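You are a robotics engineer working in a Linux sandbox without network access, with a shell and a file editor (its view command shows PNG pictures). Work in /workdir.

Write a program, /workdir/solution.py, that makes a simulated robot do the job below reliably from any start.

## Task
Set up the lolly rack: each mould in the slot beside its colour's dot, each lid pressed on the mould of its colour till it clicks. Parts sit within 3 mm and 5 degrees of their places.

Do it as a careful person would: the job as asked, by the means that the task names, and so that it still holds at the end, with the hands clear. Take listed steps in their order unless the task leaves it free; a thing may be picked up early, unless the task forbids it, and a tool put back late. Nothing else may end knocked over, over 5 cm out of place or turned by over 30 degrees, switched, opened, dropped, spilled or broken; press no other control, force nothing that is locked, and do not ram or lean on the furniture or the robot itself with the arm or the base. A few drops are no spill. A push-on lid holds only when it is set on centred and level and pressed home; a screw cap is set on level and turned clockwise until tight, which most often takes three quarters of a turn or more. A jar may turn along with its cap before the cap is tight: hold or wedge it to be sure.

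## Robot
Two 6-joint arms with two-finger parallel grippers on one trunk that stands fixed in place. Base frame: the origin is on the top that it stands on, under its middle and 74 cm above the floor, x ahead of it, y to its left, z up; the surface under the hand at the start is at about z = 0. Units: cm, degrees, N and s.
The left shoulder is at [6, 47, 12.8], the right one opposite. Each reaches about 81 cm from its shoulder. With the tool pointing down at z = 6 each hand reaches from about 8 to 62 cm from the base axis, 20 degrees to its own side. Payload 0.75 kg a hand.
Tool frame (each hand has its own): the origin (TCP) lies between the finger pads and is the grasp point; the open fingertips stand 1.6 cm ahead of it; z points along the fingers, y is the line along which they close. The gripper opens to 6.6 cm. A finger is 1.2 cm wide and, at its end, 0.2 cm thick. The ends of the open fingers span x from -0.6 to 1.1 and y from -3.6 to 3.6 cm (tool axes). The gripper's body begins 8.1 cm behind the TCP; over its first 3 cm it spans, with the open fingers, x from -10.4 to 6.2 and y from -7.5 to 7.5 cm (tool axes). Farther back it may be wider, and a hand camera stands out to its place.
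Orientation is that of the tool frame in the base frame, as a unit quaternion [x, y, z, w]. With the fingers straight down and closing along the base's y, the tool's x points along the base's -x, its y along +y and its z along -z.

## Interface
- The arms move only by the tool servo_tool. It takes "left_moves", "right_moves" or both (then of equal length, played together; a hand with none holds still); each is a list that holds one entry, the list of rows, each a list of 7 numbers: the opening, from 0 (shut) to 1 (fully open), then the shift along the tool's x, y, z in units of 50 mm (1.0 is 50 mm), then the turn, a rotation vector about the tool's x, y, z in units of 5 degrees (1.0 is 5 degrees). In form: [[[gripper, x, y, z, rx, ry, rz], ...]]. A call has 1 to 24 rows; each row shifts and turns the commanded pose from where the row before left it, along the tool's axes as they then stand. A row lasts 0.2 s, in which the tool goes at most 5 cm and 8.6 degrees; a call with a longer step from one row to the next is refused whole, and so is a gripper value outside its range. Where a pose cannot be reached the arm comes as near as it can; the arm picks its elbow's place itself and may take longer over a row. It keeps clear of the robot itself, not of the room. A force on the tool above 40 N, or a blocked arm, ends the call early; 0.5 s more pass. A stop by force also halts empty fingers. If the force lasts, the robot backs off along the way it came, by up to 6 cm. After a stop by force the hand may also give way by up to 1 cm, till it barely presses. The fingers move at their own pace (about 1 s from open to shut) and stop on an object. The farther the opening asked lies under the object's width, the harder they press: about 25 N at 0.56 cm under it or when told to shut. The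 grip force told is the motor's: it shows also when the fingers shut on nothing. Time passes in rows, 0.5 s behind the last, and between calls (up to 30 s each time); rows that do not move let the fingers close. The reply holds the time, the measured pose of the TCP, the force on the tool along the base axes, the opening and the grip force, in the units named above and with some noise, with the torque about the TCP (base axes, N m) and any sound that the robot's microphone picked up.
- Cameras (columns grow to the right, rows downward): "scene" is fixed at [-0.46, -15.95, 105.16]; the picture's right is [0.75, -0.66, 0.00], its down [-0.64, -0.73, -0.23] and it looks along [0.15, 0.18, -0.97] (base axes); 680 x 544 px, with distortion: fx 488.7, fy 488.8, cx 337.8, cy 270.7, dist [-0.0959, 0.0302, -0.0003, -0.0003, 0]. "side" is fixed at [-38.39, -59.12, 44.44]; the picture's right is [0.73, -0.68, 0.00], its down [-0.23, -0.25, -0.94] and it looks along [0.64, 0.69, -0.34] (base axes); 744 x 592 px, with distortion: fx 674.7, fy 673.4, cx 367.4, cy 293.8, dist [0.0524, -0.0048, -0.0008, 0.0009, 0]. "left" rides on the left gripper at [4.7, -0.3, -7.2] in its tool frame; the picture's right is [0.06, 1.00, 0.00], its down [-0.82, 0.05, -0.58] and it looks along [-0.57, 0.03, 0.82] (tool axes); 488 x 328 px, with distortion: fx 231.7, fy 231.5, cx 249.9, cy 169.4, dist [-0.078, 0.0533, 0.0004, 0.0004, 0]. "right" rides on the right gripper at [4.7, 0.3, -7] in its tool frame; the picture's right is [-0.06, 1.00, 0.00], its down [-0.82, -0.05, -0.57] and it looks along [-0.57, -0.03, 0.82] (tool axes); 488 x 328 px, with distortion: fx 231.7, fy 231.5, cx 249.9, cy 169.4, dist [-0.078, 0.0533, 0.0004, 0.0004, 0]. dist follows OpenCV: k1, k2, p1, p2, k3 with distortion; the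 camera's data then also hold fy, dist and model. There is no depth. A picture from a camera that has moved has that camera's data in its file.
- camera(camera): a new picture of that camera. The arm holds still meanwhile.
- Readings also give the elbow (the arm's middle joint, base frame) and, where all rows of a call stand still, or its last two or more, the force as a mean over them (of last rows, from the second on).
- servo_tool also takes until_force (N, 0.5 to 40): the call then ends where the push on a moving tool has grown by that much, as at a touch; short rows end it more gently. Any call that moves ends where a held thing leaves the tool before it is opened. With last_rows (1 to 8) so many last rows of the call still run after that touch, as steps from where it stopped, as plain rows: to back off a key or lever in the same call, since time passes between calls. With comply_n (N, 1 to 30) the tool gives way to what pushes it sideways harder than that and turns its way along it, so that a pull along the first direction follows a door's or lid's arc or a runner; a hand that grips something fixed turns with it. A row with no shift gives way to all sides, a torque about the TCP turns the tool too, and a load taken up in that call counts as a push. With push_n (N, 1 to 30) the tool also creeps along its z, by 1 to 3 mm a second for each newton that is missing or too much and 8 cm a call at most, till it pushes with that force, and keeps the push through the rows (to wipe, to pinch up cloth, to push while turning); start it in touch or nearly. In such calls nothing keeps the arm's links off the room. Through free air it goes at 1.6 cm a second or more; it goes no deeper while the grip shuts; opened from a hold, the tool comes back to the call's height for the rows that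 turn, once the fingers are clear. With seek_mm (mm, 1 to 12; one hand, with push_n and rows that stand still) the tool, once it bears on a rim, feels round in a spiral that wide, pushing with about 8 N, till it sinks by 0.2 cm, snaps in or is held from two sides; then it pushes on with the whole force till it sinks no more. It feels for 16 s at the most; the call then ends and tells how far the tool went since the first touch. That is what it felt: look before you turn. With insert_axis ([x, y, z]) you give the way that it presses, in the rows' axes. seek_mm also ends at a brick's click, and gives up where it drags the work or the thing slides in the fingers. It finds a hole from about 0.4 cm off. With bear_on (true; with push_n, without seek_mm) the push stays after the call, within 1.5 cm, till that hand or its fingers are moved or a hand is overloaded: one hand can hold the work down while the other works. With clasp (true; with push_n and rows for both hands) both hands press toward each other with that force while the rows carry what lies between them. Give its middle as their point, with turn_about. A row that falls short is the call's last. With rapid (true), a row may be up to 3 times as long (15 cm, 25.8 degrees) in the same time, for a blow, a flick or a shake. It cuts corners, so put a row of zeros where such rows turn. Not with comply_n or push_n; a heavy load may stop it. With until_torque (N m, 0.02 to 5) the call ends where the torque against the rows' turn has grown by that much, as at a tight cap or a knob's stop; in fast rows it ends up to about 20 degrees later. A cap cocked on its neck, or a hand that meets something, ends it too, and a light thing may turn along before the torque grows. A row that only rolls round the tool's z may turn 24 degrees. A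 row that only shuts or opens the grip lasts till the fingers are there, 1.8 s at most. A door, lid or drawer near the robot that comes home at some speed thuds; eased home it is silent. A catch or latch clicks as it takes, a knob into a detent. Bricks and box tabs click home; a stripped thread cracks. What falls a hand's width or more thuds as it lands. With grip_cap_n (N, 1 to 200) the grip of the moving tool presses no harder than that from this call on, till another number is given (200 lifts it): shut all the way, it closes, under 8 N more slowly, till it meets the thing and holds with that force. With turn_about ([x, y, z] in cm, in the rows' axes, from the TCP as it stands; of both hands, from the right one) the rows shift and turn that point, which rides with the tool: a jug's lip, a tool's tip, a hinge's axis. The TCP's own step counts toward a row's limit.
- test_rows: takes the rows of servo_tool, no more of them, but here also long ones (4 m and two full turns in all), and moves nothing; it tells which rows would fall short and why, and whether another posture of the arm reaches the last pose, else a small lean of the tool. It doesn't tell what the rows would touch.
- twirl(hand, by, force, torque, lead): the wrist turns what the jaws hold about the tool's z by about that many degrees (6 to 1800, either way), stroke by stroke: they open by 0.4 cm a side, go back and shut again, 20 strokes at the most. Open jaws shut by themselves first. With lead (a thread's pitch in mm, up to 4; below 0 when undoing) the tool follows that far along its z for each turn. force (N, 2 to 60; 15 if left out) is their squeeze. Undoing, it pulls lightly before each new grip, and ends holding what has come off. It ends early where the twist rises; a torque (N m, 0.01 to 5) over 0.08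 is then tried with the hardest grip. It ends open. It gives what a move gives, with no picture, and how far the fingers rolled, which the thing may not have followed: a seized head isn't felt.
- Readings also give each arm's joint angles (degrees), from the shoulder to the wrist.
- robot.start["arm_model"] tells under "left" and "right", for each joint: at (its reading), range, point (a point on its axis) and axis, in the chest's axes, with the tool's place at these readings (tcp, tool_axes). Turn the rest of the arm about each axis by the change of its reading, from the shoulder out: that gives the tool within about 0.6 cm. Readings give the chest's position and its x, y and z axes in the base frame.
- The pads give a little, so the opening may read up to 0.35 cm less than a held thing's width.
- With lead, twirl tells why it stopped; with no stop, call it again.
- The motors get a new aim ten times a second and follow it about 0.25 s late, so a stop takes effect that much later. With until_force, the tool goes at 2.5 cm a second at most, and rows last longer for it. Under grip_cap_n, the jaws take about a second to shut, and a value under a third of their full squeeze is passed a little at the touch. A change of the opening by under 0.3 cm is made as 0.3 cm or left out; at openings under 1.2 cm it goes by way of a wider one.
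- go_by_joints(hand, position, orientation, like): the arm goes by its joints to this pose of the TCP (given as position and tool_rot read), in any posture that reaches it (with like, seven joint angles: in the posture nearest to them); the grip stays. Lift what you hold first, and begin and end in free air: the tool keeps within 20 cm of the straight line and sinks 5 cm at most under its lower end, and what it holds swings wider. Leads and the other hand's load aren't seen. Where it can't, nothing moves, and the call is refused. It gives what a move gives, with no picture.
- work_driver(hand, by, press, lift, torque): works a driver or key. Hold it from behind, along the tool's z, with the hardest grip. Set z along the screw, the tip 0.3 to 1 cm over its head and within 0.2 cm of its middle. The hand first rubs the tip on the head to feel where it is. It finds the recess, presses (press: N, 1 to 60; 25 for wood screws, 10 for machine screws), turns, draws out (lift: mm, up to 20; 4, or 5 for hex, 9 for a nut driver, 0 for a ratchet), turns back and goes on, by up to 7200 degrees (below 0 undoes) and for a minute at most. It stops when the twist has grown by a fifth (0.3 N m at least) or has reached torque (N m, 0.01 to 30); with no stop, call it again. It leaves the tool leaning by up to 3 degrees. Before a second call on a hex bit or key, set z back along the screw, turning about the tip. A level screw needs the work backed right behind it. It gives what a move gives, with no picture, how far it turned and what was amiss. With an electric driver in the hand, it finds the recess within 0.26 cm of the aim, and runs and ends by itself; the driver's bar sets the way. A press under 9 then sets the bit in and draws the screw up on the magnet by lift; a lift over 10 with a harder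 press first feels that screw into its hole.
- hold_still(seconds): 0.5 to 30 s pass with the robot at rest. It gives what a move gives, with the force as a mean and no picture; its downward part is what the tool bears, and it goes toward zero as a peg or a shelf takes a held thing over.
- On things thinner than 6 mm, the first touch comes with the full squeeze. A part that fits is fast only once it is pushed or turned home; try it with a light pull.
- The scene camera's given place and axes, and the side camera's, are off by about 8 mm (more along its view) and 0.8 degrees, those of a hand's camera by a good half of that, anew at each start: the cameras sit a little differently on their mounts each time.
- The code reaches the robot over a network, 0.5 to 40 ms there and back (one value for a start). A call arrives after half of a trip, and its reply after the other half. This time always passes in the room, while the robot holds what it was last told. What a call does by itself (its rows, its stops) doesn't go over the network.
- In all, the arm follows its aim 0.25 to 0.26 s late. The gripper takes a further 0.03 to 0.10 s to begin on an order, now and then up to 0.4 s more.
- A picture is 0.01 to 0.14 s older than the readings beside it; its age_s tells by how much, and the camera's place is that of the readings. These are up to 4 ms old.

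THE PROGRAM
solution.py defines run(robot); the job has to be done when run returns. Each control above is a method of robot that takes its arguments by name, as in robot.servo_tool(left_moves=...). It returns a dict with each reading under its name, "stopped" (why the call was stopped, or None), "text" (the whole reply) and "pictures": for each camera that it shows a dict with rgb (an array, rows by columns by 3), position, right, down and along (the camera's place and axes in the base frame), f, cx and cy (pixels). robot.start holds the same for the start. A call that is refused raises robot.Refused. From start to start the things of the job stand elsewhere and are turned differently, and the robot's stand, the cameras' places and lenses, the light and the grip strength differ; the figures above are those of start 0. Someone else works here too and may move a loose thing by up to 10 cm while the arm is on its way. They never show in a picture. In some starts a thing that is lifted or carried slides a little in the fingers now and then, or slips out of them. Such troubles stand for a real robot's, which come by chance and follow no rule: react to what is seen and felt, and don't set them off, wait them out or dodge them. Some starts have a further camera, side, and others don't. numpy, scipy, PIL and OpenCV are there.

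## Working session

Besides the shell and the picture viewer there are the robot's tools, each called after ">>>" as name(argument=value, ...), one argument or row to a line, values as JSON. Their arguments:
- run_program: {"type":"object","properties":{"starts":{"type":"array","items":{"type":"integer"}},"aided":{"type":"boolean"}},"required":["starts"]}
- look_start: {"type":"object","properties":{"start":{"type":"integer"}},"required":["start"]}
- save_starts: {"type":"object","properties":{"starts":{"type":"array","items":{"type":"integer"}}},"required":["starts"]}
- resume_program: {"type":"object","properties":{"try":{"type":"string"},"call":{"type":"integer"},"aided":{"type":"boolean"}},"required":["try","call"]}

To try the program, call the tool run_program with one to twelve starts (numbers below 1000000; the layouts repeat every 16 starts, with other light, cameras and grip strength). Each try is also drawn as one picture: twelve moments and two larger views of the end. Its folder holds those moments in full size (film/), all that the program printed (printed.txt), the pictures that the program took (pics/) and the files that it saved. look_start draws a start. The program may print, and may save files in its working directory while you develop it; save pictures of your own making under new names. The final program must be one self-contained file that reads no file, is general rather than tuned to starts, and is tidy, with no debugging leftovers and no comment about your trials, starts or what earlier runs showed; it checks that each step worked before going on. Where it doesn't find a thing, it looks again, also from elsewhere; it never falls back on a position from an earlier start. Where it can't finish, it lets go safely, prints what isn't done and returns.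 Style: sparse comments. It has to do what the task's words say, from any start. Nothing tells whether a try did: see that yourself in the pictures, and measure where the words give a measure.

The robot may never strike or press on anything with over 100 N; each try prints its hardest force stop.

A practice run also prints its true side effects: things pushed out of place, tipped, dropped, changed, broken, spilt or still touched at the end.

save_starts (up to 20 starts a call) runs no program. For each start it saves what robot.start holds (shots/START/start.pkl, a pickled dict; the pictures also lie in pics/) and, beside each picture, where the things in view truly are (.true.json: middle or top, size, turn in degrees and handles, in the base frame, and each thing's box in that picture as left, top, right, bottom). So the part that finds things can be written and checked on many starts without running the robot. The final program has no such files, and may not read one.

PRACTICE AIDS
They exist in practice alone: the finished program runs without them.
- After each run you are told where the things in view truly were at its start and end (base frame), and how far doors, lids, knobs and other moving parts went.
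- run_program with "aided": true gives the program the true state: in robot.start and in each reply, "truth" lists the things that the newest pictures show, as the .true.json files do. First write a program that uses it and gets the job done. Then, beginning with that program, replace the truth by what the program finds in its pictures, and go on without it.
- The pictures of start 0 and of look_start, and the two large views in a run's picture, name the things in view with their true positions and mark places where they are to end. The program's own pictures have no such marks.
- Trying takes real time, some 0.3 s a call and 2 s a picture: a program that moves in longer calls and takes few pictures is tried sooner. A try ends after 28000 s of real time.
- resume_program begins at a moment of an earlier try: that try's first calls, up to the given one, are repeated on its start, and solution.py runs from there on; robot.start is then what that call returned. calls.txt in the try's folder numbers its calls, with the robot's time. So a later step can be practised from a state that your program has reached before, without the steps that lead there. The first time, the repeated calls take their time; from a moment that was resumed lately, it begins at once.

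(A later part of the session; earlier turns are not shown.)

```bash
cd /workdir && cat src/plan.py src/arm.py
```

```text
from world import *

LEVERS = np.radians([55, 60, 45, 20, 28, 12])  # about how far the hand goes for a degree of each joint
HOVER = {MOULD: MOULD_HEIGHT - COLLAR + 1.4, LID: STICK_END + 1.2}
HANDOVER, SET_DOWN = 3.0, 3.2


class Planner:
    """Finds free paths, places to look from, and the grasps and changes of grasp that bring a part home."""

    def __init__(self, world):
        self.world = world
        self.random = np.random.default_rng(1)
        air = pose(Rotation.random(5000, 2).as_matrix(), self.random.uniform((16, -24, 17), (42, 24, 30), (5000, 3)))
        spots = np.array([flat(*v) for v in self.random.uniform((12, -36, 0), (46, 36, 360), (2500, 3))])
        flips = np.tile([np.eye(4), HALF_TURN], (len(spots) // 2, 1, 1))
        self.places = {(shape, in_air): air if in_air else spots @ RESTS[shape][0][0] @ flips
                       for shape in (MOULD, LID) for in_air in (0, 1)}
        self.tables = {}

    def route(self, arm, goal, margin, without=()):
        """Postures that lead to the goal and keep the margin, but near an end that has less; or None."""
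        world, kin = self.world, arm.kin
        free = world.gauge(arm, world.hand_boxes(arm), world.boxes(without, [world.arms[OTHER[arm.hand]]]), margin + 0.5)
        ends = np.array([arm.q, goal])
        tools, spare, room = kin.forward(ends), free(ends), min(3, kin.room(ends).min() - 0.5)

        def fine(qs):
            far, turned = gap(kin.forward(qs)[:, None], tools)
            needed = np.minimum(margin, (spare - 0.2 + 0.3 * np.maximum(far + turned / 6 - 4, 0)).min(1))
            return (free(qs) >= needed) & (kin.room(qs) > room)

        middle = line(*tools, 2)[0]
        near = [backed(T, d) for T in tools for d in (4, 9)] + [shifted(T, d * Z) for T in (*tools, middle) for d in (3, 6, 10, 16)]
        scattered = ends[0] + self.random.uniform(-0.1, 1.1, (150, 6)) * (ends[1] - ends[0]) \
            + self.random.normal(0, 1, (150, 6)) * (14, 14, 16, 20, 20, 20) - (0, 10, 0, 0, 0, 0)
        nodes = np.clip(np.vstack([kin.joints(np.array(near)), scattered]), kin.limits[:, 0] + 7, kin.limits[:, 1] - 7)
        nodes = np.vstack([ends, nodes[fine(nodes)][:70]])
        length = np.abs(nodes[:, None] - nodes) @ LEVERS
        heap, paths = [(0.0, 0.0, 0, ())], {}
        for _ in range(300):
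            while heap and heap[0][2] in paths:
                heapq.heappop(heap)
            if not heap:
                break
            _, cost, node, before = heapq.heappop(heap)
            if before and not fine(np.linspace(nodes[before[-1]], nodes[node], 2 + int(length[before[-1], node] / 2))).all():
                continue
            paths[node] = before + (node,)
            if node == 1:
                return [nodes[i] for i in paths[1][1:]]
            for after, step in enumerate(length[node] + 8):
                heapq.heappush(heap, (cost + step + 1.3 * length[after, 1], cost + step, after, paths[node]))
        return None

    def sights(self, arm, target, distance, axes, margin, angle=21.0):
        """Of tool poses with these axes, those from which the camera sees the target clearly, and their strains."""
        spot = self.world.calibration.mount(arm.hand)[:3, 3] + distance * turn(Y, -angle)[:, 2]
        poses = pose(axes, target - axes @ spot)
        strain = arm.kin.strain(poses)
        around = self.world.boxes(arms=[self.world.arms[OTHER[arm.hand]]])
        ok = np.isfinite(strain)
        if ok.any():
            ok[ok] = self.world.gauge(arm, gripper(WIDEST), around, margin + 0.5)(arm.kin.joints(poses[ok])) >= margin
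        return poses[ok], strain[ok]

    def vantage(self, arm, part, distance, like, margin):
        """A tool pose, turned little from the given one, for a look at a thing."""
        turns = unit(self.random.normal(size=(160, 3))) * np.radians(np.linspace(0, 75, 160))[:, None]
        poses, strain = self.sights(arm, part.middle, distance, Rotation.from_rotvec(turns).as_matrix() @ like[:3, :3], margin)
        if not len(poses):
            return None
        eyes = (poses @ self.world.calibration.mount(arm.hand))[:, :3, 3]
        around, points = self.world.boxes([part], [self.world.arms[OTHER[arm.hand]]]), apply(part.T, part.shape.points[::5])
        blocked = np.array([hidden(eye, points, around).mean() for eye in eyes])
        return poses[np.argmin(gap(poses, like)[1] / 8 + strain + 8 * blocked)]

    def effort(self, arm, poses):
        """The strain of going straight through tool poses that lie along the first axis."""
        jump = np.abs(np.diff(arm.kin.joints(poses), axis=0)).max((0, -1))
        return np.where(jump < 45, arm.kin.strain(poses).mean(0) + ramp(poses[0, ..., 2, 2], -0.6, 0.4) ** 2 * 2, np.inf)

    def squeeze(self, arm, hand, poses, around, least=0.12):
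        """A cost for tight places along tool poses, infinite for too tight ones."""
        spare = self.world.gauge(arm, hand, around, 1.5)(arm.kin.joints(poses)).min()
        return 2.5 * ramp(spare, 1.2, 0) ** 2 if spare > least else math.inf

    def sunk(self, part):
        """How deep the part reaches into the rack, the holder or a mould."""
        sockets = [t for t in self.world.things() if t is not part and (t.shape in (RACK, HOLDER) or (t.shape is MOULD and t.home))]
        tops = [t.T[2, 3] for t in sockets if clearance(part.boxes, t.boxes) < (0.5 if part.T[2, 2] > 0.8 else -0.5)]
        return max(tops, default=-math.inf) - apply(part.T, part.shape.vertices)[:, 2].min()

    def lift_needed(self, part):
        return max(2.5, self.sunk(part) + 1)

    def pick_cost(self, arm, part, grasp, around, lift):
        """The cost of picking a part up. With it, by how much to lean the grasp about a lying lid's axis,
        and how much higher to grip so that the fingertips stay off the table."""
        lowest, hand = apply(part.T, part.shape.vertices)[:, 2].min(), gripper(grasp.opening)
        T, options = shifted(part.T, -lowest * (lowest < 1) * Z), [(math.inf, (0, 0))]
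        for roll in (0, -13, 13, -25, 25, -36, 36) if part.shape is LID and abs(T[2, 2]) < 0.6 else (0,):
            way = T @ flat(0, 0, roll) @ grasp.way_in
            higher = max(0.0, 0.28 - bottom(placed(way[0], hand)))
            if way[0, 2, 2] > -0.4 or higher > 0.65 or min(options)[0] < abs(roll) / 12:
                continue
            way = shifted(way, higher * Z)
            up = np.array([shifted(way[0], d * lift * Z) for d in (0.5, 1)])
            cost = self.effort(arm, np.vstack([way[::-1], up])) + 0.8 * (between(way[0, :3, 2], -Z) / 45) ** 2
            if cost < math.inf:
                cost += self.squeeze(arm, hand, way, around) + abs(roll) / 12 + 4 * higher
            if cost < math.inf:
                options.append((cost + 0.3 * self.squeeze(arm, gripper(grasp.width), up, around), (roll, higher)))
        return min(options)

    def fit_cost(self, arm, part, grasp):
        """The cost of bringing a part home from this grasp, and whether to give it a half turn for that."""
        held = part.arm is arm and arm.grasp is grasp
        tool, top = (inv(arm.grip), HOVER[part.shape] - (2 if part.shape is LID else 0.8)) if held else (grasp.T, HOVER[part.shape])
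        tilt = between(tool[:3, 2], -Z)
        if not grasp.head or tilt > 52:
            return math.inf, False
        options = []
        for flipped in (False, True):
            T = self.world.seat(part.colour) @ (HALF_TURN if flipped else np.eye(4)) @ tool
            way = np.array([shifted(T, d * Z) for d in (0.6 if part.shape is MOULD else 0.1, top - 1, top)])
            cost = self.effort(arm, way) + (tilt / 22) ** 2 + grasp.across * (0.5 if part.shape is LID else 1.0)
            if cost < math.inf:
                cost += self.squeeze(arm, gripper(grasp.opening), way, self.world.boxes([part, self.world.twin(part)]))
            options.append((cost, flipped))
        return min(options)

    def spare_places(self, arm):
        """Tool poses in which the held part can be left on a free patch of the table, the gentlest first."""
        world, hand = self.world, self.world.hand_boxes(arm)
        T = np.array([pointing((x, y, 0), *angles) for x, y, *angles in
                      self.random.uniform((12, -48, -180, -55, -55), (46, 48, 180, 55, 55), (3000, 5))])
        T[:, 2, 3] = 0.15 - bottom(placed(T, hand))
        part = T @ arm.grip
        fall = np.min([between(part[:, 2, :3], sign * rest[2, :3]) for rest, _, _ in RESTS[arm.part.shape] for sign in (1, -1)], 0) / 8 \
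            if arm.part.shape is MOULD else part[:, 2, 3]
        cost = self.effort(arm, np.array([T, shifted(T, 8 * Z)])) + fall
        T = T[np.argsort(cost)[:min(200, np.isfinite(cost).sum())]]
        return T[world.gauge(arm, hand, world.boxes(arms=[world.arms[OTHER[arm.hand]]])[1:], 6)(arm.kin.joints(T)) > 5]

    def holds(self, shape):
        return [(arm, grasp) for arm in self.world.arms.values() for grasp in GRASPS[shape]]

    def reach(self, arm, shape, grasp, in_air):
        """The effort of taking or leaving a part with this grasp at each of the places for a change of grasp."""
        T = self.places[shape, in_air] @ grasp.T
        cost = T[:, 2, 3] / 30 if in_air else np.where(T[:, 2, 2] < -0.6, 2 + 2 * T[:, 2, 2], np.inf)
        if not in_air and clearance(placed(T[:2], gripper(grasp.opening)), TABLE).max() < 0.15:
            cost += np.inf
        ok = np.isfinite(cost) & (norm(T[:, :3, 3] - arm.kin.hand * T[:, :3, 2] - arm.kin.shoulder) < arm.kin.upper + arm.kin.fore)
        cost[~ok] = np.inf
        cost[ok] += self.effort(arm, np.array([T[ok], backed(T[ok], 9) if in_air else shifted(T[ok], 9 * Z)]))
        return cost

    def changes(self, shape):
        """For changes of grasp by way of the table and from hand to hand: each hold's efforts at the places,
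        and the least cost between any two holds where nothing is in the way."""
        if shape not in self.tables:
            holds, grasps = self.holds(shape), GRASPS[shape]
            efforts = [np.array([self.reach(arm, shape, g, in_air) for arm, g in holds], np.float32) for in_air in (False, True)]
            least = np.array([[(E[:, row < np.inf] + row[row < np.inf]).min(1, initial=np.inf) for row in E] for E in efforts])
            apart = np.zeros((len(grasps), len(grasps)), bool)
            for i, g in enumerate(grasps):
                others = [j for j, h in enumerate(grasps) if h.head != g.head]
                apart[i, others] = clearance(np.array([grasps[j].sweep for j in others]), g.sweep[0], 1.2).min(1) > 1.0
            least[1][np.kron(1 - np.eye(2), apart & apart.T) == 0] = np.inf
            self.tables[shape] = efforts, least
        return self.tables[shape]

    def change(self, part, first, second, in_air):
        """The cost and the part's pose for a change from one hold to another, with all that stands about."""
        world, shape = self.world, part.shape
        (giver, held), (taker, grasp) = (self.holds(shape)[i] for i in (first, second))
        costs = self.changes(shape)[0][in_air][[first, second]].sum(0)
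        order = np.argsort(costs)[:80]
        order = order[np.isfinite(costs[order])]
        places, around = self.places[shape, in_air][order], world.boxes([part])
        ok = clearance(placed(places, shape.boxes), around[1:], 6) >= 5
        for arm, g in ((giver, held), (taker, grasp)):
            if ok.any():
                T = places[ok] @ g.T
                q = arm.kin.joints(np.array([T, backed(T, 9 if in_air else 4)]))
                ok[ok] = (world.gauge(arm, gripper(g.opening), around[0 if in_air else 1:])(q).min(0) >= 3) \
                    & (clearance(placed(T, gripper(g.opening)), TABLE) > 0.15)
        for i in np.flatnonzero(ok)[:5]:
            giving = world.arm_boxes(giver, giver.kin.joints(places[i] @ held.T), gripper(held.opening))
            taking = taker.kin.joints(np.array([backed(places[i] @ grasp.T, d) for d in (0, 9)]))
            if not in_air or world.gauge(taker, gripper(grasp.opening), giving)(taking).min() > 0.9:
                return costs[order[i]], places[i]
        return math.inf, None

    def plan(self, part, taker=None):
        """The cheapest steps that bring the part home, each as (kind, arm, grasp, detail); or None."""
        holds = self.holds(part.shape)
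        fits = [self.fit_cost(arm, part, g) for arm, g in holds]
        if part.arm:
            picks = [(0 if hold == (part.arm, part.arm.grasp) else math.inf, 0) for hold in holds]
        else:
            around, lift = self.world.boxes([part]), self.lift_needed(part)
            picks = [self.pick_cost(arm, part, g, around, lift) if taker in (None, arm) else (math.inf, 0) for arm, g in holds]
        first, last = (np.array([cost for cost, _ in options]) for options in (picks, fits))
        fees = np.array([SET_DOWN + 4 * (part.shape is LID), HANDOVER])
        costs, places = self.changes(part.shape)[1] + fees[:, None, None], {}
        for _ in range(400):
            edges, to_go = costs.min(0), last
            for _ in range(4):
                to_go = np.minimum(last, (edges + to_go).min(1))
            i = int(np.argmin(first + to_go))
            if first[i] + to_go[i] == math.inf:
                break
            steps = [] if part.arm else [("pick", *holds[i], picks[i][1])]
            while last[i] > to_go[i]:
                j = int(np.argmin(edges[i] + to_go))
                key = int(np.argmin(costs[:, i, j])), i, j
                if key not in places:
                    cost, places[key] = self.change(part, i, j, key[0])
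                    costs[key] = cost + fees[key[0]]
                    break
                steps.append((("set down", "hand over")[key[0]], *holds[j], places[key]))
                i = j
            else:
                return steps + [("fit", *holds[i], fits[i][1])]
        return None
from calib import *


class Link:
    """Calls the robot and keeps its latest readings."""

    def __init__(self, robot):
        self.robot, self.skew = robot, {h: np.eye(4) for h in HANDS}
        self.note(robot.start)

    def note(self, reply):
        self.reply, self.tools = reply, {h: tool_pose(reply, h) @ self.skew[h] for h in HANDS}

    def agree(self, hand, tool):
        """Makes the readings of a tool's pose agree with the one that goes with a picture."""
        self.skew[hand] = inv(tool_pose(self.reply, hand)) @ tool
        self.note(self.reply)

    def call(self, name, **arguments):
        try:
            reply = getattr(self.robot, name)(**arguments)
        except self.robot.Refused as refusal:
            raise Trouble("%s was refused: %s" % (name, refusal)) from None
        if name != "camera":
            self.note(reply)
        return reply


class Arm:
    """Moves one arm in terms of its true posture, making up for the sag and the friction of its joints."""

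    GIVE = np.array([0.15, 0.17, 0.15, 0.45, 0.48, 0.5]) / 100  # degrees for each N cm on a joint
    SCATTER = np.array([0.05, 0.16, 0.12, 0.07, 0.07, 0.07])  # degrees by which a nudged joint misses

    def __init__(self, link, calibration, hand):
        self.link, self.calibration, self.hand = link, calibration, hand
        self.kin = calibration.arms[hand]
        self.command, self.synced = link.tools[hand], False
        self.opening = self.width
        self.part = self.grasp = self.grip = None
        self.heard, self.calibrated = "", False
        # For each joint, command less reading = lag . (direction, direction * load, load, 1).
        self.lag = np.array([(0.2, 0, 0, 0), (0.5, 0.55, -1.1, 0), (0.35, 0.15, -0.4, 0),
                             (0.25, 0, 0, 0), (0.33, 0, 0, 0), (0.35, 0, 0, 0)], float)
        self.doubt = np.array([np.diag([0.15, s, 2 * s, 0.15]) ** 2 for s in (0.01, 0.2, 0.15, 0.2, 0.2, 0.01)])

    @property
    def reply(self):
        return self.link.reply

    @property
    def width(self):
        return self.reply[self.hand + "_grip_width"]

    @property
    def fingers(self):
        """The hand's boxes; pads that give make the opening read less than it is."""
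        return gripper(max(self.width, self.grasp.width - 0.1) if self.part else self.width)

    @property
    def force(self):
        return np.array(self.reply.get(self.hand + "_mean force", self.reply[self.hand + "_ft_force"]))

    @property
    def clicked(self):
        return "snap" in self.heard or "click" in self.heard

    @property
    def T(self):
        return self.calibration.true(self.hand, self.link.tools[self.hand])

    @property
    def q(self):
        return self.kin.joints(self.T)

    def terms(self, q, direction):
        load = self.kin.load(q)
        return np.stack([direction, direction * np.abs(load), load, np.ones(6)], 1)

    def aim(self, q, direction=np.zeros(6), more=0.0):
        """The commanded pose that brings the arm to the true posture q, its joints turning in these directions."""
        q = self.calibration.reading(self.hand, q)
        return self.kin.forward(q + (self.lag * self.terms(q, direction)).sum(1) + more)

    def learn(self, command, direction, moved):
        read = self.kin.joints(self.link.tools[self.hand])
        terms, seen = self.terms(read, direction), self.kin.joints(command) - read
        for j in np.flatnonzero(moved & (np.abs(seen) < 4)):
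            gain = self.doubt[j] @ terms[j] / (terms[j] @ self.doubt[j] @ terms[j] + 0.2 ** 2)
            self.lag[j] += gain * (seen[j] - self.lag[j] @ terms[j])
            self.doubt[j] -= 0.9 * np.outer(gain, terms[j] @ self.doubt[j])

    def play(self, poses):
        """Sends commanded poses as rows."""
        steps = [self.command]
        for T in poses:
            far, turned = gap(steps[-1], T)
            steps += list(line(steps[-1], T, max(1, math.ceil(max(far / 4.8, turned / 8.3)))))
        for first in range(1, len(steps), 24):
            rows = []
            for T in steps[first:first + 24]:
                step = inv(self.command) @ T
                rows.append([min(1.0, max(0.0, self.opening / WIDEST)), *map(float, step[:3, 3] / 5),
                             *map(float, np.degrees(rotvec(step[:3, :3])) / 5)])
                self.command = T
            self.link.call("servo_tool", **{self.hand + "_moves": [rows]})
            self.heard += "".join(row for row in self.reply["text"].splitlines() if row.startswith("heard"))
            if self.reply["stopped"]:
                self.command, self.synced = self.aim(self.q), False
                raise Trouble("the %s arm was stopped: %s" % (self.hand, self.reply["stopped"]))

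    def sync(self):
        """An absolute move to where the hand is, after which the robot's own command is known again."""
        T = self.aim(self.q)
        try:
            self.link.call("go_by_joints", hand=self.hand, position=T[:3, 3].tolist(), like=self.reply[self.hand + "_joint angles"],
                           orientation=Rotation.from_matrix(T[:3, :3]).as_quat().tolist())
        except Trouble:
            return
        self.command, self.synced = T, not self.reply["stopped"]

    def follow(self, path, pace=3.5, halt=True):
        """Goes through true postures, straight in the joints between them, by at most pace cm a row."""
        points, directions, last = [], [], self.q
        for q in path:
            far, turned = gap(self.kin.forward(last), self.kin.forward(q))
            count = max(1, math.ceil(max(far / pace, turned / (2 * pace), np.abs(q - last).max() / (2 * pace + 1))))
            rest = halt and q is not path[-1]
            points += [last + (q - last) * (i + 1) / count for i in range(count)] + [q] * rest
            directions += [np.clip((q - last) / count / 0.12, -1, 1)] * (count + rest)
            last = q
        commands = [self.aim(q, d) for q, d in zip(points, directions)]
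        self.play(commands + [commands[-1], commands[-1], self.aim(last)])
        if self.synced and len(points) > 4:
            steady = np.abs(np.sum(directions[-4:], 0)) > 3.9
            self.learn(commands[-1], directions[-1], steady & (np.abs(points[-1] - points[-5]) > 1.5))

    def within_reach(self, T, point):
        """T, leaned about that point of the tool by no more than the joints' limits call for."""
        turns = [angle * turn(Z, heading)[0] for angle in np.radians(np.arange(0, 25, 1.5)) for heading in range(0, 360, 30)]
        axes = Rotation.from_rotvec(turns).as_matrix() @ T[:3, :3]
        poses = pose(axes, apply(T, point) - axes @ point)
        return next(iter(poses[self.kin.room(self.kin.joints(poses)) > 3]), T)

    def straight(self, T, pace=1.0, point=np.zeros(3)):
        T = self.within_reach(T, point)
        far, turned = gap(self.T, T)
        path = self.kin.joints(line(self.T, T, max(1, math.ceil(max(far / pace, turned / (3 * pace))))))
        if self.kin.room(path).min() < -1 or np.abs(np.diff([self.q, *path], axis=0)).max() > 40:
            raise Trouble("the %s arm cannot go straight there" % self.hand)
        self.follow(list(path), 2 * pace, halt=False)

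    def settle(self, T, within, point=np.zeros(3), along=Z):
        """Nudges as few joints as will do till that point of the tool is where T puts it.
        A miss along the given direction counts less."""
        T = self.within_reach(T, point)
        tip, weights, more = pose(p=point), np.eye(6) / math.radians(12 * within), np.zeros((3, 6))
        weights[:3, :3] = (np.eye(3) - 0.75 * np.outer(along, along)) / within
        for _ in range(7):
            q, now = self.q, self.T @ tip
            miss = weights @ offset(now, T @ tip)
            slopes = weights @ np.array([offset(now, self.kin.forward(q + 0.1 * e) @ tip) / 0.1 for e in np.eye(6)]).T
            risk = (norm(slopes.T) * self.SCATTER) ** 2 / 2
            steps = [np.linalg.lstsq(slopes * used, miss, rcond=None)[0] * used for used in itertools.product((0, 1), repeat=6)]
            step = min(steps, key=lambda s: norm(slopes @ s - miss) ** 2 + risk @ (s != 0) + 0.3 * s @ s)
            if norm(miss) < 1 or not step.any():
                return
            way = np.sign(step).astype(int)
            pulse = self.aim(q + step, way, more[way, range(6)])
            self.play([pulse, pulse, pulse, self.aim(q + step)])
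            more[way, range(6)] += np.clip(0.8 * (q + step - self.q), -0.4, 0.4) * np.abs(way)

    def lean(self, T, point, newtons):
        """Holds the tool at T while that point of it pushes down with about this force."""
        q = self.kin.joints(T)
        bent = self.GIVE * self.kin.levers(q, point, -newtons * Z)
        self.play([self.aim(q, more=bent)] * 4)

    def set_jaws(self, opening):
        if abs(opening - self.opening) > 0.15:
            self.opening = opening
            self.play([self.command])
        return self.width

    def hold(self, part, grip):
        """Notes that the part sits at this pose in the tool frame, and which grasp is nearest to that."""
        def unlike(grasp):
            far, turned = gap(grasp.T, inv(grip))
            return far + turned / 10
        self.part, self.grip, self.grasp, part.arm = part, grip, min(GRASPS[part.shape], key=unlike), self

    def let_go(self):
        if self.part.arm is self:
            self.part.arm = None
        self.part = self.grasp = self.grip = None
```

```bash
cd /workdir && cat src/world.py src/find.py src/shapes.py
```

```text
from arm import *


class Thing:
    def __init__(self, shape, colour=None):
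        self.shape, self.colour = shape, colour
        self.T = self.arm = None
        self.home = self.clicked = False
        self.setbacks = self.unseen = self.misses = 0

    def __str__(self):
        return "%s %s" % (self.colour, self.shape.name)

    @property
    def middle(self):
        return apply(self.T, self.shape.middle)

    @property
    def looks(self):
        """The shape as it appears; gripped across its head, a part gives."""
        if self.arm and self.arm.grasp.across and self.arm.grasp.head:
            return self.shape.squeezed(np.clip((self.arm.width + 0.12) / self.arm.grasp.width, 0.8, 1))
        return self.shape

    @property
    def boxes(self):
        return placed(self.T, self.shape.boxes)


class World:
    """Where the arms and the things are believed to be."""

    def __init__(self, robot):
        self.link, self.calibration = Link(robot), Calibration(robot.start)
        self.arms = {h: Arm(self.link, self.calibration, h) for h in HANDS}
        self.rack, self.holder, self.leaflet = Thing(RACK), Thing(HOLDER, "wood"), Thing(LEAFLET)
        self.moulds, self.lids = ({c: Thing(shape, c) for c in COLOURS} for shape in (MOULD, LID))
        self.parts = [*self.moulds.values(), *self.lids.values()]
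        self.dots = {}

    def seat(self, colour, rack=None):
        sx, sy = self.dots[colour]
        return (self.rack.T if rack is None else rack) @ pose(p=(sx * SLOT[0], sy * SLOT[1], COLLAR))

    def twin(self, part):
        return (self.lids if part.shape is MOULD else self.moulds)[part.colour]

    def things(self):
        """All whose place is known; what is held or home moves with its hand or the rack."""
        for part in self.parts:
            if part.arm:
                part.T = part.arm.T @ part.arm.grip
            elif part.home:
                part.T = self.seat(part.colour)
        return [t for t in (self.rack, self.holder, self.leaflet, *self.parts) if t.T is not None]

    def hand_boxes(self, arm, without=()):
        """The boxes of a hand and its load, in the tool frame."""
        if arm.part and arm.part not in without:
            return np.vstack([arm.fingers, placed(arm.grip, arm.part.shape.boxes)])
        return arm.fingers

    def arm_boxes(self, arm, q, hand):
        upper, fore, tool, _ = arm.kin.frames(q)
        return np.concatenate([placed(upper, UPPER_ARM), placed(fore, FOREARM), placed(tool, hand)], -3)

    def boxes(self, without=(), arms=()):
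        """What stands about, and these arms as they are now."""
        return np.vstack([TABLE, TRUNK, *(t.boxes for t in self.things() if t not in without and not t.arm),
                          *(self.arm_boxes(arm, arm.q, self.hand_boxes(arm, without)) for arm in arms)])

    def gauge(self, arm, hand, around, most=4.0):
        """A function that tells how far the arm, with these boxes for its hand, keeps clear in given postures."""
        bases = np.vstack([a.kin.base for a in self.arms.values()])

        def free(q):
            boxes = self.arm_boxes(arm, q, hand)
            least = np.minimum(clearance(boxes, around, most), clearance(boxes[..., 2:, :, :], bases, most))
            camera = boxes[..., 2 + 2 * len(FINGER) + 2, :, :].reshape(-1, 4, 4)
            own = [separation(camera, boxes[..., k, :, :].reshape(-1, 4, 4)).reshape(least.shape) for k in (0, 1)]
            return np.minimum(least, 2 * np.minimum(*own))
        return free
from plan import *


def probes(loop, spacing, depth):
    """Pairs of points along a flat closed line, so deep inside and outside of it."""
    normal = unit(np.cross(loop[1] - loop[0], loop[2] - loop[1]))
    pairs = []
    for a, b in zip(loop, np.roll(loop, -1, 0)):
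        count, inward = max(1, round(norm(b - a) / spacing)), depth * np.cross(normal, unit(b - a))
        pairs += [(p + inward, p - inward) for p in a + np.outer(np.arange(0.5, count) / count, b - a)]
    return np.array(pairs)


def sweep(view, image, pairs, cap, centre, half, step, yaws):
    """The place and heading at which the image best falls from the first to the second point of all pairs."""
    pad = math.ceil(norm(pairs[..., :2]).max() / step) + 1
    xs, ys = (c + step * np.arange(-round(h / step) - pad, round(h / step) + pad + 1) for c, h in zip(centre, half))
    heights, maps = np.round(pairs[..., 2], 1), {}
    for z in np.unique(heights):
        pts = np.stack(np.meshgrid(xs, ys, z, indexing="ij"), -1)[:, :, 0]
        uv = view.project(pts)
        maps[z] = np.where(view.within(uv) & (view.local(pts)[..., 2] > 1), sample(image, uv), np.nan)
    rows, columns, best = len(xs) - 2 * pad, len(ys) - 2 * pad, (-math.inf, None)
    for yaw in yaws:
        score = np.zeros((rows, columns), np.float32)
        for cells, zs in zip(np.rint(pairs @ turn(Z, yaw).T / step).astype(int) + pad, heights):
            high, low = (maps[z][i:i + rows, j:j + columns] for (i, j, _), z in zip(cells, zs))
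            score += cv2.patchNaNs(np.clip(high - low, -cap / 2, cap), 0)
        i, j = np.unravel_index(np.argmax(score), score.shape)
        if score[i, j] > best[0]:
            best = score[i, j], flat(xs[i + pad], ys[j + pad], yaw)
    return best[1], best[0] / (cap * len(pairs))


SLOTS = [ring(*SLOT_HALF, RACK_TOP) + (sx * SLOT[0], sy * SLOT[1], 0) for sx, sy in QUADRANTS]
SPOTS = [ring(DOT_RADIUS, DOT_RADIUS, RACK_TOP) + (sx * DOT[0], sy * DOT[1], 0) for sx, sy in QUADRANTS]
PROBES = {RACK: np.vstack([probes(ring(10.5, 6.5, RACK_TOP), 2.6, 0.5)] + [probes(loop, 2.4, 0.5)[:, ::-1] for loop in SLOTS]
                          + [probes(loop, 2, 0.55)[:, ::-1] for loop in SPOTS]),
          HOLDER: np.vstack([probes(ring(11.8, 4, z), 2.2, 0.8) for z in (0, HOLDER_TOP)]),
          LEAFLET: probes(PAGE, 4, 0.9)}
WORK_AREA = (30, 0), (28, 62)
SEEN = 0.55


class Finder:
    """Finds the things in pictures and keeps the world up to date."""

    def __init__(self, world):
        self.world = world

    def look(self, name):
        link, calibration = self.world.link, self.world.calibration
        view = View(name, link.call("camera", camera=name)["pictures"][name])
        view.T = calibration.camera(view)
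        if name in HANDS:
            link.agree(name, view.given @ inv(calibration.mounts[name]))
        return view

    def screen(self, view, *things):
        """Tells the view what may hide these things."""
        view.blockers = np.delete(self.world.boxes(things, self.world.arms.values()), np.s_[1:1 + len(TRUNK)], 0)

    def search_fixture(self, view, thing):
        """Searches the table for the rack, the holder or the leaflet."""
        if thing.shape is LEAFLET:
            T, score = sweep(view, view.white, PROBES[LEAFLET], 0.5, (52, 0), (20, 40), 1.0, range(-36, 37, 3))
        elif thing.shape is RACK:
            T, score = sweep(view, view.white, PROBES[RACK], 0.35, (27, 0), (22, 36), 0.5, range(0, 180, 4))
        else:
            T, score = sweep(view, view.tint("wood"), PROBES[HOLDER], 1.0, *WORK_AREA, 0.8, range(0, 180, 6))
        T = shifted(T, -thing.shape.vertices[:, 2].min() * Z)
        self.screen(view, thing, *(p for p in self.world.parts if p.home))
        fit = Fit([view], thing.shape, thing.colour, T, spread((1, 1, 0.05), (0.1, 0.1, 4)), reaches(view, T, 1.0))
        return fit.T if score > 0.17 and fit.share > 0.3 else None

    def see_fixture(self, view, thing, within):
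        """Corrects the place of the holder or the leaflet; tells whether it is about where it was."""
        self.screen(view, thing)
        fit = Fit([view], thing.shape, thing.colour, thing.T, spread((within, within, 0.1), (0.3, 0.3, 2 * within)),
                  reaches(view, pose(p=thing.middle), 2 * within))
        if fit.share > 0.45 and fit.matched > 15 and (view.name == "scene" or gap(fit.T, thing.T)[0] < 1.6 * within):
            thing.T = fit.T
        return thing.T is fit.T

    def see_rack(self, view, least=12):
        """Fits the rack where it is expected and calibrates by it; tells whether that worked."""
        world, calibration = self.world, self.world.calibration
        T, _, doubt = calibration.expect(view)
        kept, world.rack.T, doubt = world.rack.T, T, doubt + spread(0.2, 0.4)
        self.screen(view, world.rack)
        within = math.sqrt(doubt.diagonal()[:3].max())
        world.rack.T = slid(view, RACK, None, T, 3 * within + 0.5)
        self.screen(view, world.rack)
        fit = Fit([view], RACK, None, world.rack.T, doubt, reaches(view, T, 0.4 + 0.3 * within), T)
        if fit.share < 0.55 or fit.matched < (least if within < 0.7 else 30) or not calibration.see_rack(view, fit):
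            world.rack.T = kept
            world.rack.unseen += fit.looked > 30
            return False
        seen, view.T = inv(view.T) @ fit.T, calibration.camera(view)
        world.rack.T, world.rack.unseen = view.T @ seen, 0
        return True

    def find_rack(self, view):
        """Looks for the rack where it was, and failing that everywhere."""
        world = self.world
        if world.rack.T is not None and self.see_rack(view):
            return True
        T = self.search_fixture(view, world.rack)
        if T is None:
            return False
        if world.rack.T is not None and gap(T, world.rack.T)[1] > 90:
            T = T @ HALF_TURN
        world.rack.T, world.dots = T, self.read_dots(view, T) or world.dots
        world.calibration.set_rack(T, 3.0)
        return self.see_rack(view)

    def read_dots(self, view, T):
        """Which colour lies in which quadrant of the rack at T, if the picture leaves no doubt."""
        pts = [apply(T, ring(0.3, 0.3, 0) + (sx * DOT[0], sy * DOT[1], 0)) for sx, sy in QUADRANTS]
        seen = np.array([[sample(view.tint(c), view.project(p), 0).mean() for p in pts] for c in COLOURS])
        scores = sorted((seen[range(4), order].sum(), order) for order in itertools.permutations(range(4)))
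        if scores[-1][0] - scores[-2][0] > 0.6:
            return {c: QUADRANTS[k] for c, k in zip(COLOURS, scores[-1][1])}
        return None

    def blobs(self, view, part):
        """Labels the patches of the part's colour, less its dot, a twin of known place and its sheen on the fingers."""
        world, twin = self.world, self.world.twin(part)
        mask = view.tint(part.colour) > 0.5
        if world.dots and world.rack.T is not None:
            sx, sy = world.dots[part.colour]
            mask &= ~view.mask([apply(world.rack.T, ring(1.2, 1.2, 0, 1.2) + (sx * DOT[0], sy * DOT[1], 0))])
        if twin.T is not None:
            mask &= ~view.mask(twin.shape.at(twin.T), 2)
        if view.name in HANDS:
            arm = world.arms[view.name]
            mask &= ~view.mask([corners(B) for B in placed(arm.T, arm.fingers[:2 * len(FINGER)])], 2)
        joined = cv2.dilate(cv2.morphologyEx(mask.astype(np.uint8), cv2.MORPH_OPEN, np.ones((2, 2))), np.ones((5, 5)))
        return cv2.connectedComponents(joined)[1] * mask

    def quality(self, view, part, fit, labels):
        """From 0 to 1, how well the fitted part explains the picture."""
        shape = part.looks
        pts = apply(fit.T, shape.points)
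        shown = view.shows(pts)
        telling = shown & ((shape.points[:, 2] > -COLLAR) | (not view.glare))
        if telling.mean() < 0.12 or fit.matched < 6:
            return 0.0
        covered = sample(view.tint(part.colour, True), view.project(pts[telling])).mean()
        own = view.mask(shape.at(fit.T), 2)
        patches = np.isin(labels, np.setdiff1d(labels[view.mask(shape.at(fit.T))], 0))
        explained = ((patches & own).sum() + 10) / (patches.sum() + 10)
        return float(covered * explained ** 2 * fit.share ** 0.5 * (0.7 + 0.3 * shown.mean()))

    def plausible(self, shape, T, support):
        """Whether a part could rest there."""
        for fixture in (self.world.rack, self.world.holder, self.world.leaflet):
            if fixture.T is None:
                if fixture.shape is support:
                    return False
            elif fixture.shape is support:
                if (np.abs(apply(inv(fixture.T), T[:3, 3]))[:2] > fixture.shape.boxes[0, 3, :2] + (support is HOLDER) * 2.5 - 1).any():
                    return False
            elif clearance(placed(T, shape.boxes), fixture.boxes) < -1.5:
                return False
        return (np.abs(T[:2, 3] - WORK_AREA[0]) < np.add(WORK_AREA[1], 10)).all()

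    def guesses(self, view, shape, patch):
        """Resting poses whose silhouettes best overlap a patch, the best first."""
        centre = np.argwhere(patch).mean(0)[::-1]
        zoom = min(1.0, 4.5 / view.scale(view.on_plane(centre, 4)))
        side, slack = 90, 12
        target = cv2.warpAffine(cv2.blur(patch.astype(np.float32), (round(1 / zoom),) * 2),
                                np.c_[zoom * np.eye(2), side / 2 + slack - zoom * centre], (side + 2 * slack,) * 2)
        found = []
        for rest, support, likelihood in RESTS[shape]:
            height, options = apply(rest, shape.middle)[2], []
            for yaw in range(0, 180 if abs(rest[2, 2]) > 0.9 else 360, 15):
                T = flat(0, 0, yaw) @ rest
                T = shifted(T, view.on_plane(centre, height) - apply(T, shape.middle))
                model = fill(np.zeros((side, side), np.float32), [(view.project(p) - centre) * zoom + side / 2 for p in shape.at(T)])
                _, overlap, _, at = cv2.minMaxLoc(cv2.matchTemplate(target, model, cv2.TM_CCORR))
                T = shifted(T, view.on_plane(centre + np.subtract(at, slack) / zoom, height) - view.on_plane(centre, height))
                options.append((likelihood * overlap / (model.sum() + target.sum() - overlap + 1e-6), yaw, T, support, likelihood))
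            options.sort(key=lambda option: -option[0])
            unlike = [o for o in options if abs((o[1] - options[0][1] + 180) % 360 - 180) > 40]
            found += [o for o in (options[0], unlike[0]) if self.plausible(shape, o[2], o[3])]
        return [o[2:] for o in sorted(found, key=lambda option: -option[0]) if o[0] > 0.2]

    def candidates(self, view, part, near=None):
        """For each patch of its colour, the best fit of the part and its quality."""
        self.screen(view, part)
        labels, leaflet, found = self.blobs(view, part), self.world.leaflet, []
        page = view.mask([] if leaflet.T is None else [apply(leaflet.T, PAGE)])
        for label in np.argsort(-np.bincount(labels.ravel()))[:40]:
            patch = labels == label
            if not label or not patch.any():
                continue
            place = view.on_plane(np.argwhere(patch).mean(0)[::-1], 4)
            if not 1.5 < patch.sum() / view.scale(place) ** 2 < 130 or page[patch].mean() > (0.85 if near is None else 0.98) \
                    or (near is not None and norm(place - near) > 18):
                continue
            options = []
            for T, support, likelihood in self.guesses(view, part.shape, patch)[:4]:
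                fit = Fit([view], part.shape, part.colour, T, spread((1, 1, 0.25), (3, 3, 12)), reaches(view, T, 0.8))
                if self.plausible(part.shape, fit.T, support):
                    options.append((likelihood * self.quality(view, part, fit, labels), label, fit.T))
            found += sorted(options, key=lambda option: -option[0])[:1]
        return sorted(found, key=lambda option: -option[0])

    def follow(self, view, part, prior, within, starts=None):
        """The quality and the pose of the best fit of a part that has moved by so many cm at most."""
        self.screen(view, part)
        labels, shape, options = self.blobs(view, part), part.looks, []
        for T in starts or [part.T]:
            T = slid(view, shape, part.colour, T, within) if within else T
            fit = Fit([view], shape, part.colour, T, prior, reaches(view, T, 0.25 if part.arm else 0.5), part.T)
            options.append((self.quality(view, part, fit, labels), fit.T))
        return max(options, key=lambda option: option[0])

    def locate(self, view, part):
        """Finds a loose part in a close picture, also if it has been moved; gives the quality."""
        options = [(quality, T) for quality, _, T in self.candidates(view, part, None if part.T is None else part.middle)]
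        if part.T is not None:
            options.append(self.follow(view, part, spread((1, 1, 0.25), (3, 3, 8)), 2.5))
        quality, T = max(options, key=lambda option: option[0], default=(0, None))
        if quality > 0.3:
            kept, part.T = part.T, T
            freer = self.follow(view, part, spread((1, 1, 0.6), 12), 0)
            quality, T = freer if freer[0] > quality + 0.06 else (quality, T)
            part.T = T if quality > SEEN else kept
        return quality

    def refresh_around(self, view, part):
        """Corrects the places of the part's neighbours."""
        world = self.world
        for thing in world.things():
            if thing is part or thing.arm or thing.home or clearance(thing.boxes, part.boxes, 12) >= 12:
                continue
            if thing in (world.holder, world.leaflet):
                self.see_fixture(view, thing, 0.5)
            elif thing is world.rack:
                self.see_rack(view)
            else:
                quality, T = self.follow(view, thing, spread((0.7, 0.7, 0.2), (0.3, 0.3, 5)), 1.5)
                thing.T = T if quality > SEEN else thing.T

    def see_held(self, view, arm):
        """Measures how the part sits in the fingers, where it can only slide and pivot between the pads."""
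        part, tool, pad = arm.part, arm.T, PAD * X + 0.5 * Z
        view.glare = any(clearance(part.boxes, t.boxes, 12) < 12 for t in self.world.things() if t.shape in (RACK, LEAFLET))
        closing = arm.grip[:3, 0 if arm.grasp.across else 1]
        square = pose(rot(np.cross(closing, Y) * np.sign(closing[1])), pad) @ shifted(arm.grip, -pad)
        square[1, 3], play, last = 0, 4 if part.shape is LID and not arm.grasp.head else 1.2, arm.grip
        axes = tool[:3, :3], tool[:3, :3] @ (square[:3, 3] - pad)
        arm.grip = square
        firm = view.glare and part.shape is LID and arm.grasp.head  # its stick, which shows a pivot, is hard to see there
        quality, T = self.follow(view, part, spread((0.3, 0.15, 0.3), (play, 0.1 if firm else 4, play), *axes), 0, [tool @ last])
        if quality < (0.62 if firm else 0.76):
            starts = [tool @ pose(turn(Y, angle), pad + slide * Z) @ shifted(square, -pad)
                      for angle in (0, -6, 6, -13, 13, -25, 25, -42, 42, -65, 65, -90, 90) for slide in (0, 0.7)]
            loose = self.follow(view, part, spread((1.0, 0.15, 1.0), (play, 40, play), *axes), 1.0, starts)
            quality, T = loose if loose[0] > quality + (0.1 if firm else 0.03) else (quality, T)
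        arm.hold(part, inv(tool) @ T if quality > 0.4 else last)
        return quality

    def covers(self, view, part):
        """How much of what should be seen of a part has its colour; 1 if too little of it can be seen to tell."""
        self.screen(view, part)
        pts = apply(part.T, part.shape.points)
        pts = pts[view.shows(pts) & (pts[:, 2] > RACK_TOP)]
        return sample(view.tint(part.colour, True), view.project(pts)).mean() if len(pts) > 5 else 1.0

    def survey(self):
        """Brings all places up to date from the scene camera."""
        world, view = self.world, self.look("scene")
        if self.find_rack(view):
            for part in world.parts:
                part.home = part.home and self.covers(view, part) > 0.2
        for thing in (world.leaflet, world.holder):
            if thing.T is None or not self.see_fixture(view, thing, 0.5):
                T = self.search_fixture(view, thing)
                thing.T = thing.T if T is None else T
        for colour in COLOURS:
            self.survey_colour(view, [p for p in (world.moulds[colour], world.lids[colour]) if not p.arm and not p.home])
        for part in world.parts if world.dots else ():
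            if part.T is not None and not part.arm and not part.home and (part.shape is MOULD or part.clicked):
                part.home = part.shape.apart(part.T, world.seat(part.colour)) < 1.5
        return view

    def survey_colour(self, view, parts):
        """Shares the patches of one colour out between its loose parts."""
        before = {part: part.T for part in parts}
        for part in parts:
            part.T = None
        while parts:
            options = [(quality, T, part) for part in parts for quality, _, T in self.candidates(view, part)]
            for part in parts:
                if before[part] is not None:
                    part.T = before[part]
                    quality, T = self.follow(view, part, spread((0.7, 0.7, 0.03), (0.1, 0.1, 3)), 1.5)
                    options.append((quality + 0.15 * (quality > 0.2), T, part))
                    part.T = None
            quality, T, part = max(options, key=lambda option: option[0], default=(0, None, None))
            if quality < 0.25:
                break
            part.T = T
            parts.remove(part)
from geo import *


# Shapes. A mould's origin is the middle of its mouth and a lid's the middle of its plate's underside,
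# so the two coincide once the lid is home. The rack's and the holder's origin is the middle of the top.

COLOURS = ("blue", "green", "yellow", "red")
RACK_TOP, HOLDER_TOP = 8.2, 6.8
MOULD_HEIGHT, COLLAR, PLUG, STICK_END, HANDLE_END = 8.8, 1.2, 0.6, 6.1, 4.8
QUADRANTS = ((1, 1), (-1, 1), (-1, -1), (1, -1))
SLOT, SLOT_HALF, DOT, DOT_RADIUS = (4.5, 3.0), (2.35, 1.25), (8.63, 3.0), 0.91
HALF_TURN = flat(0, 0, 180)
WIDEST, PAD = 6.6, 0.3


def ring(hx, hy, z, radius=0.0):
    """Corners of a rounded rectangle, counter-clockwise."""
    steps = np.radians([0, 30, 60, 90] if radius else [0])
    return np.array([(sx * (hx - radius) + radius * math.cos(k * math.pi / 2 + a),
                      sy * (hy - radius) + radius * math.sin(k * math.pi / 2 + a), z)
                     for k, (sx, sy) in enumerate(QUADRANTS) for a in steps])


class Shape:
    """Convex pieces for the outline, creases within it, boxes for clearance, and points spread through them."""

    def __init__(self, name, pieces, creases=()):
        self.name, self.creases = name, creases
        self.pieces = [np.vstack(rings) for rings in pieces]
        self.boxes = np.array([box(*zip(p.min(0), p.max(0))) for p in self.pieces])
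        self.vertices = np.vstack(self.pieces)
        self.middle = (self.vertices.min(0) + self.vertices.max(0)) / 2
        grids = [itertools.product(*(np.linspace(-0.7 * h, 0.7 * h, min(7, 1 + round(2 * h))) for h in B[3, :3]))
                 for B in self.boxes]
        self.points = np.vstack([apply(B, list(grid)) for B, grid in zip(self.boxes, grids)])

    def at(self, T):
        return [apply(T, p) for p in self.pieces]

    def squeezed(self, share):
        return Shape(self.name, [[p * (share, 1, 1)] for p in self.pieces], [c * (share, 1, 1) for c in self.creases])

    def apart(self, A, B):
        """How far the shape moves between two poses, at most; a half turn about its axis changes nothing."""
        return min(norm(apply(A, self.vertices) - apply(T, self.vertices)).max() for T in (B, B @ HALF_TURN))


MOULD = Shape("mould", [[ring(2.7, 1.38, 0, 0.65), ring(2.7, 1.38, -COLLAR, 0.65)],
                        [ring(2.3, 1.17, -COLLAR, 0.5), ring(2.05, 1.1, -MOULD_HEIGHT, 0.5)]],
              [ring(2.14, 1.09, 0, 0.5), ring(2.0, 0.97, -8.5, 0.3)])
LID = Shape("lid", [[ring(1.0, 0.58, 0.37, 0.28), ring(1.0, 0.58, 4.47, 0.28), ring(0.67, 0.3, HANDLE_END)],
                    [ring(0.56, 0.15, -PLUG), ring(0.56, 0.15, -5.75), ring(0.26, 0.15, -STICK_END)],
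                    [ring(2.87, 1.6, 0, 0.6), ring(2.87, 1.6, 0.48, 0.6)],
                    [ring(1.98, 0.88, 0), ring(1.98, 0.88, -PLUG)]],
            [ring(2.77, 1.57, 0.48, 0.65)])
RACK = Shape("rack", [[ring(10.5, 6.5, 0), ring(10.5, 6.5, -RACK_TOP)]])
HOLDER = Shape("holder", [[ring(11.8, 4, 0), ring(11.8, 4, -HOLDER_TOP)]])

# The leaflet's origin is the middle of its foot, with x pointing to its back.
BOARD = pose(turn(Y, 35))
PAGE = apply(BOARD, [(0, 21, 0), (0, 21, 29.7), (0, -21, 29.7), (0, -21, 0)])
LEAFLET = Shape("leaflet", [[ring(9.6, 21, 0) + 9.6 * X, ring(0.3, 21, 26.5) + 18.9 * X]])
LEAFLET.boxes = np.vstack([placed(BOARD, [box((0, 3), (-21, 21), (0, 32.4))]), [box((9.5, 19.3), (-21, 21), (0, 13))]])

TABLE = np.array([box((-40, 110), (-150, 150), (-30, 0))])
TRUNK = np.array([box((-5.5, 5.5), (-5.5, 5.5), (0, 5)), box((-25, 4), (-4, 4), (5, 12)),
                  box((-25, 2), (-3, 3), (12, 52)), box((-25, 6), (-11, 11), (52, 75))])
ARM_BASE = np.vstack([placed(flat(0, 0, yaw), [box((-10, 10), (-4.2, 4.2), (0, 1.8))]) for yaw in (0, 45, 90, 135)]
                     + [placed(flat(0, 0, yaw), [box((-6, 6), (-3.5, 3.5), (0, 9))]) for yaw in (0, 60, 120)]
                     + [[box((-4.5, 4.5), (-4.5, 4.5), (9, 18)), box((-22, -6), (-5, 5), (0, 6))]])
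UPPER_ARM, FOREARM = np.array([box((-4, 4), (-3.5, 3.5), (6, 35))]), np.array([box((-5, 5), (-3.5, 3.5), (-4, 27))])
PALM = np.array([box((-2.5, 2.5), (-7.5, 7.5), (-10, -7.3)), box((2.5, 6.2), (-1.2, 1.2), (-9.4, -7.1)),
                 box((-11.7, -3), (-2.5, 2.5), (-13.9, -9.3)), box((-3.6, 3.6), (-3.6, 3.6), (-23.5, -10))])
FINGER = np.array([box((-0.35, 1.0), (0, 0.45), (0.9, 1.6)), box((-0.7, 1.15), (0.05, 0.8), (0.1, 0.9)),
                   box((-1.1, 1.4), (0.15, 1.25), (-1.0, 0.1)), box((-1.65, 1.7), (0.25, 1.85), (-2.5, -1.0)),
                   box((-2.3, 2.1), (0.4, 2.5), (-4.0, -2.5)), box((-2.6, 3.15), (0.5, 2.7), (-7.3, -4.0))])


def gripper(width):
    """The boxes of a hand in its tool frame, the fingers first."""
    finger = placed(pose(p=Y * width / 2), FINGER)
    return np.vstack([finger, placed(np.diag([1.0, -1, 1, 1]), finger), PALM])


class Grasp:
    """A way to hold a part: by its head (collar, handle) or tail (body, stick), with the fingers closing
    in a direction about its axis, and the tool pitched from that axis. T is the tool in the part's frame."""

    def __init__(self, shape, head, yaw, pitch):
        self.head, self.pitch, self.across = head, pitch, yaw % 180 == 90
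        height = {MOULD: (-5.5, -0.6), LID: (-3.9, 2.6)}[shape][head]
        ahead = 0.9 if shape is LID and head and abs(pitch) > 45 else 0.7 if shape is MOULD and head else 0.4
        self.T = pointing(height * Z, yaw, pitch) @ pose(p=(-PAD, 0, -ahead))
        self.width = 2 * shape.boxes[0 if head else 1][3, 0 if self.across else 1]
        self.opening = min(WIDEST, max(self.width + 1.4, 2.0))
        self.way_in = np.array([backed(self.T, distance) for distance in (0, 1.5, 3.5)])
        self.sweep = placed(self.way_in, gripper(self.opening))
        others = np.delete(shape.boxes, 0 if head else 1, 0)
        self.fits = min(clearance(placed(self.T, gripper(self.width)), others), clearance(self.sweep, shape.boxes).min()) > 0.2


HEAD_PITCHES = (0, 7, 14, 21, 28, 36, 45, 60, 75, 90, 105)
TAIL_PITCHES = (60, 75, 90, 105, 120, 140, 160, 180)
GRASPS = {shape: [g for head, pitches in ((True, HEAD_PITCHES), (False, TAIL_PITCHES)) for yaw in (0, 90, 180, 270)
                  for pitch in sorted({*pitches, *(-p for p in pitches if p < 180)})
                  if (g := Grasp(shape, head, yaw, pitch)).fits] for shape in (MOULD, LID)}


def resting(shape, R, floor=0.0):
    return pose(R, Z * (floor - (shape.vertices @ R[2]).min()))


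# The poses in which a part may come to rest, but for place and heading; each with its support and likelihood.
RESTS = {MOULD: [(resting(MOULD, np.eye(3)), None, 1.0), (pose(p=Z * (RACK_TOP + COLLAR)), RACK, 1.0),
                 (resting(MOULD, turn(X, 180)), None, 0.85)]
         + [(resting(MOULD, R, floor), support, 0.9) for R in (turn(X, 87.3), turn(Y, 85.1))
            for floor, support in ((0, None), (RACK_TOP, RACK))],
         LID: [(resting(LID, turn(X, 103)), None, 1.0), (pose(p=Z * (HOLDER_TOP + PLUG)), HOLDER, 1.0),
               (pose(p=Z * (RACK_TOP + COLLAR)), RACK, 0.95), (resting(LID, turn(X, 103), RACK_TOP), RACK, 0.85),
               (resting(LID, turn(X, 103), HOLDER_TOP), HOLDER, 0.85)]
         + [(resting(LID, R), None, 0.85) for R in (turn(X, 76.5), turn(Y, 114), turn(Y, 67.5))]}
```

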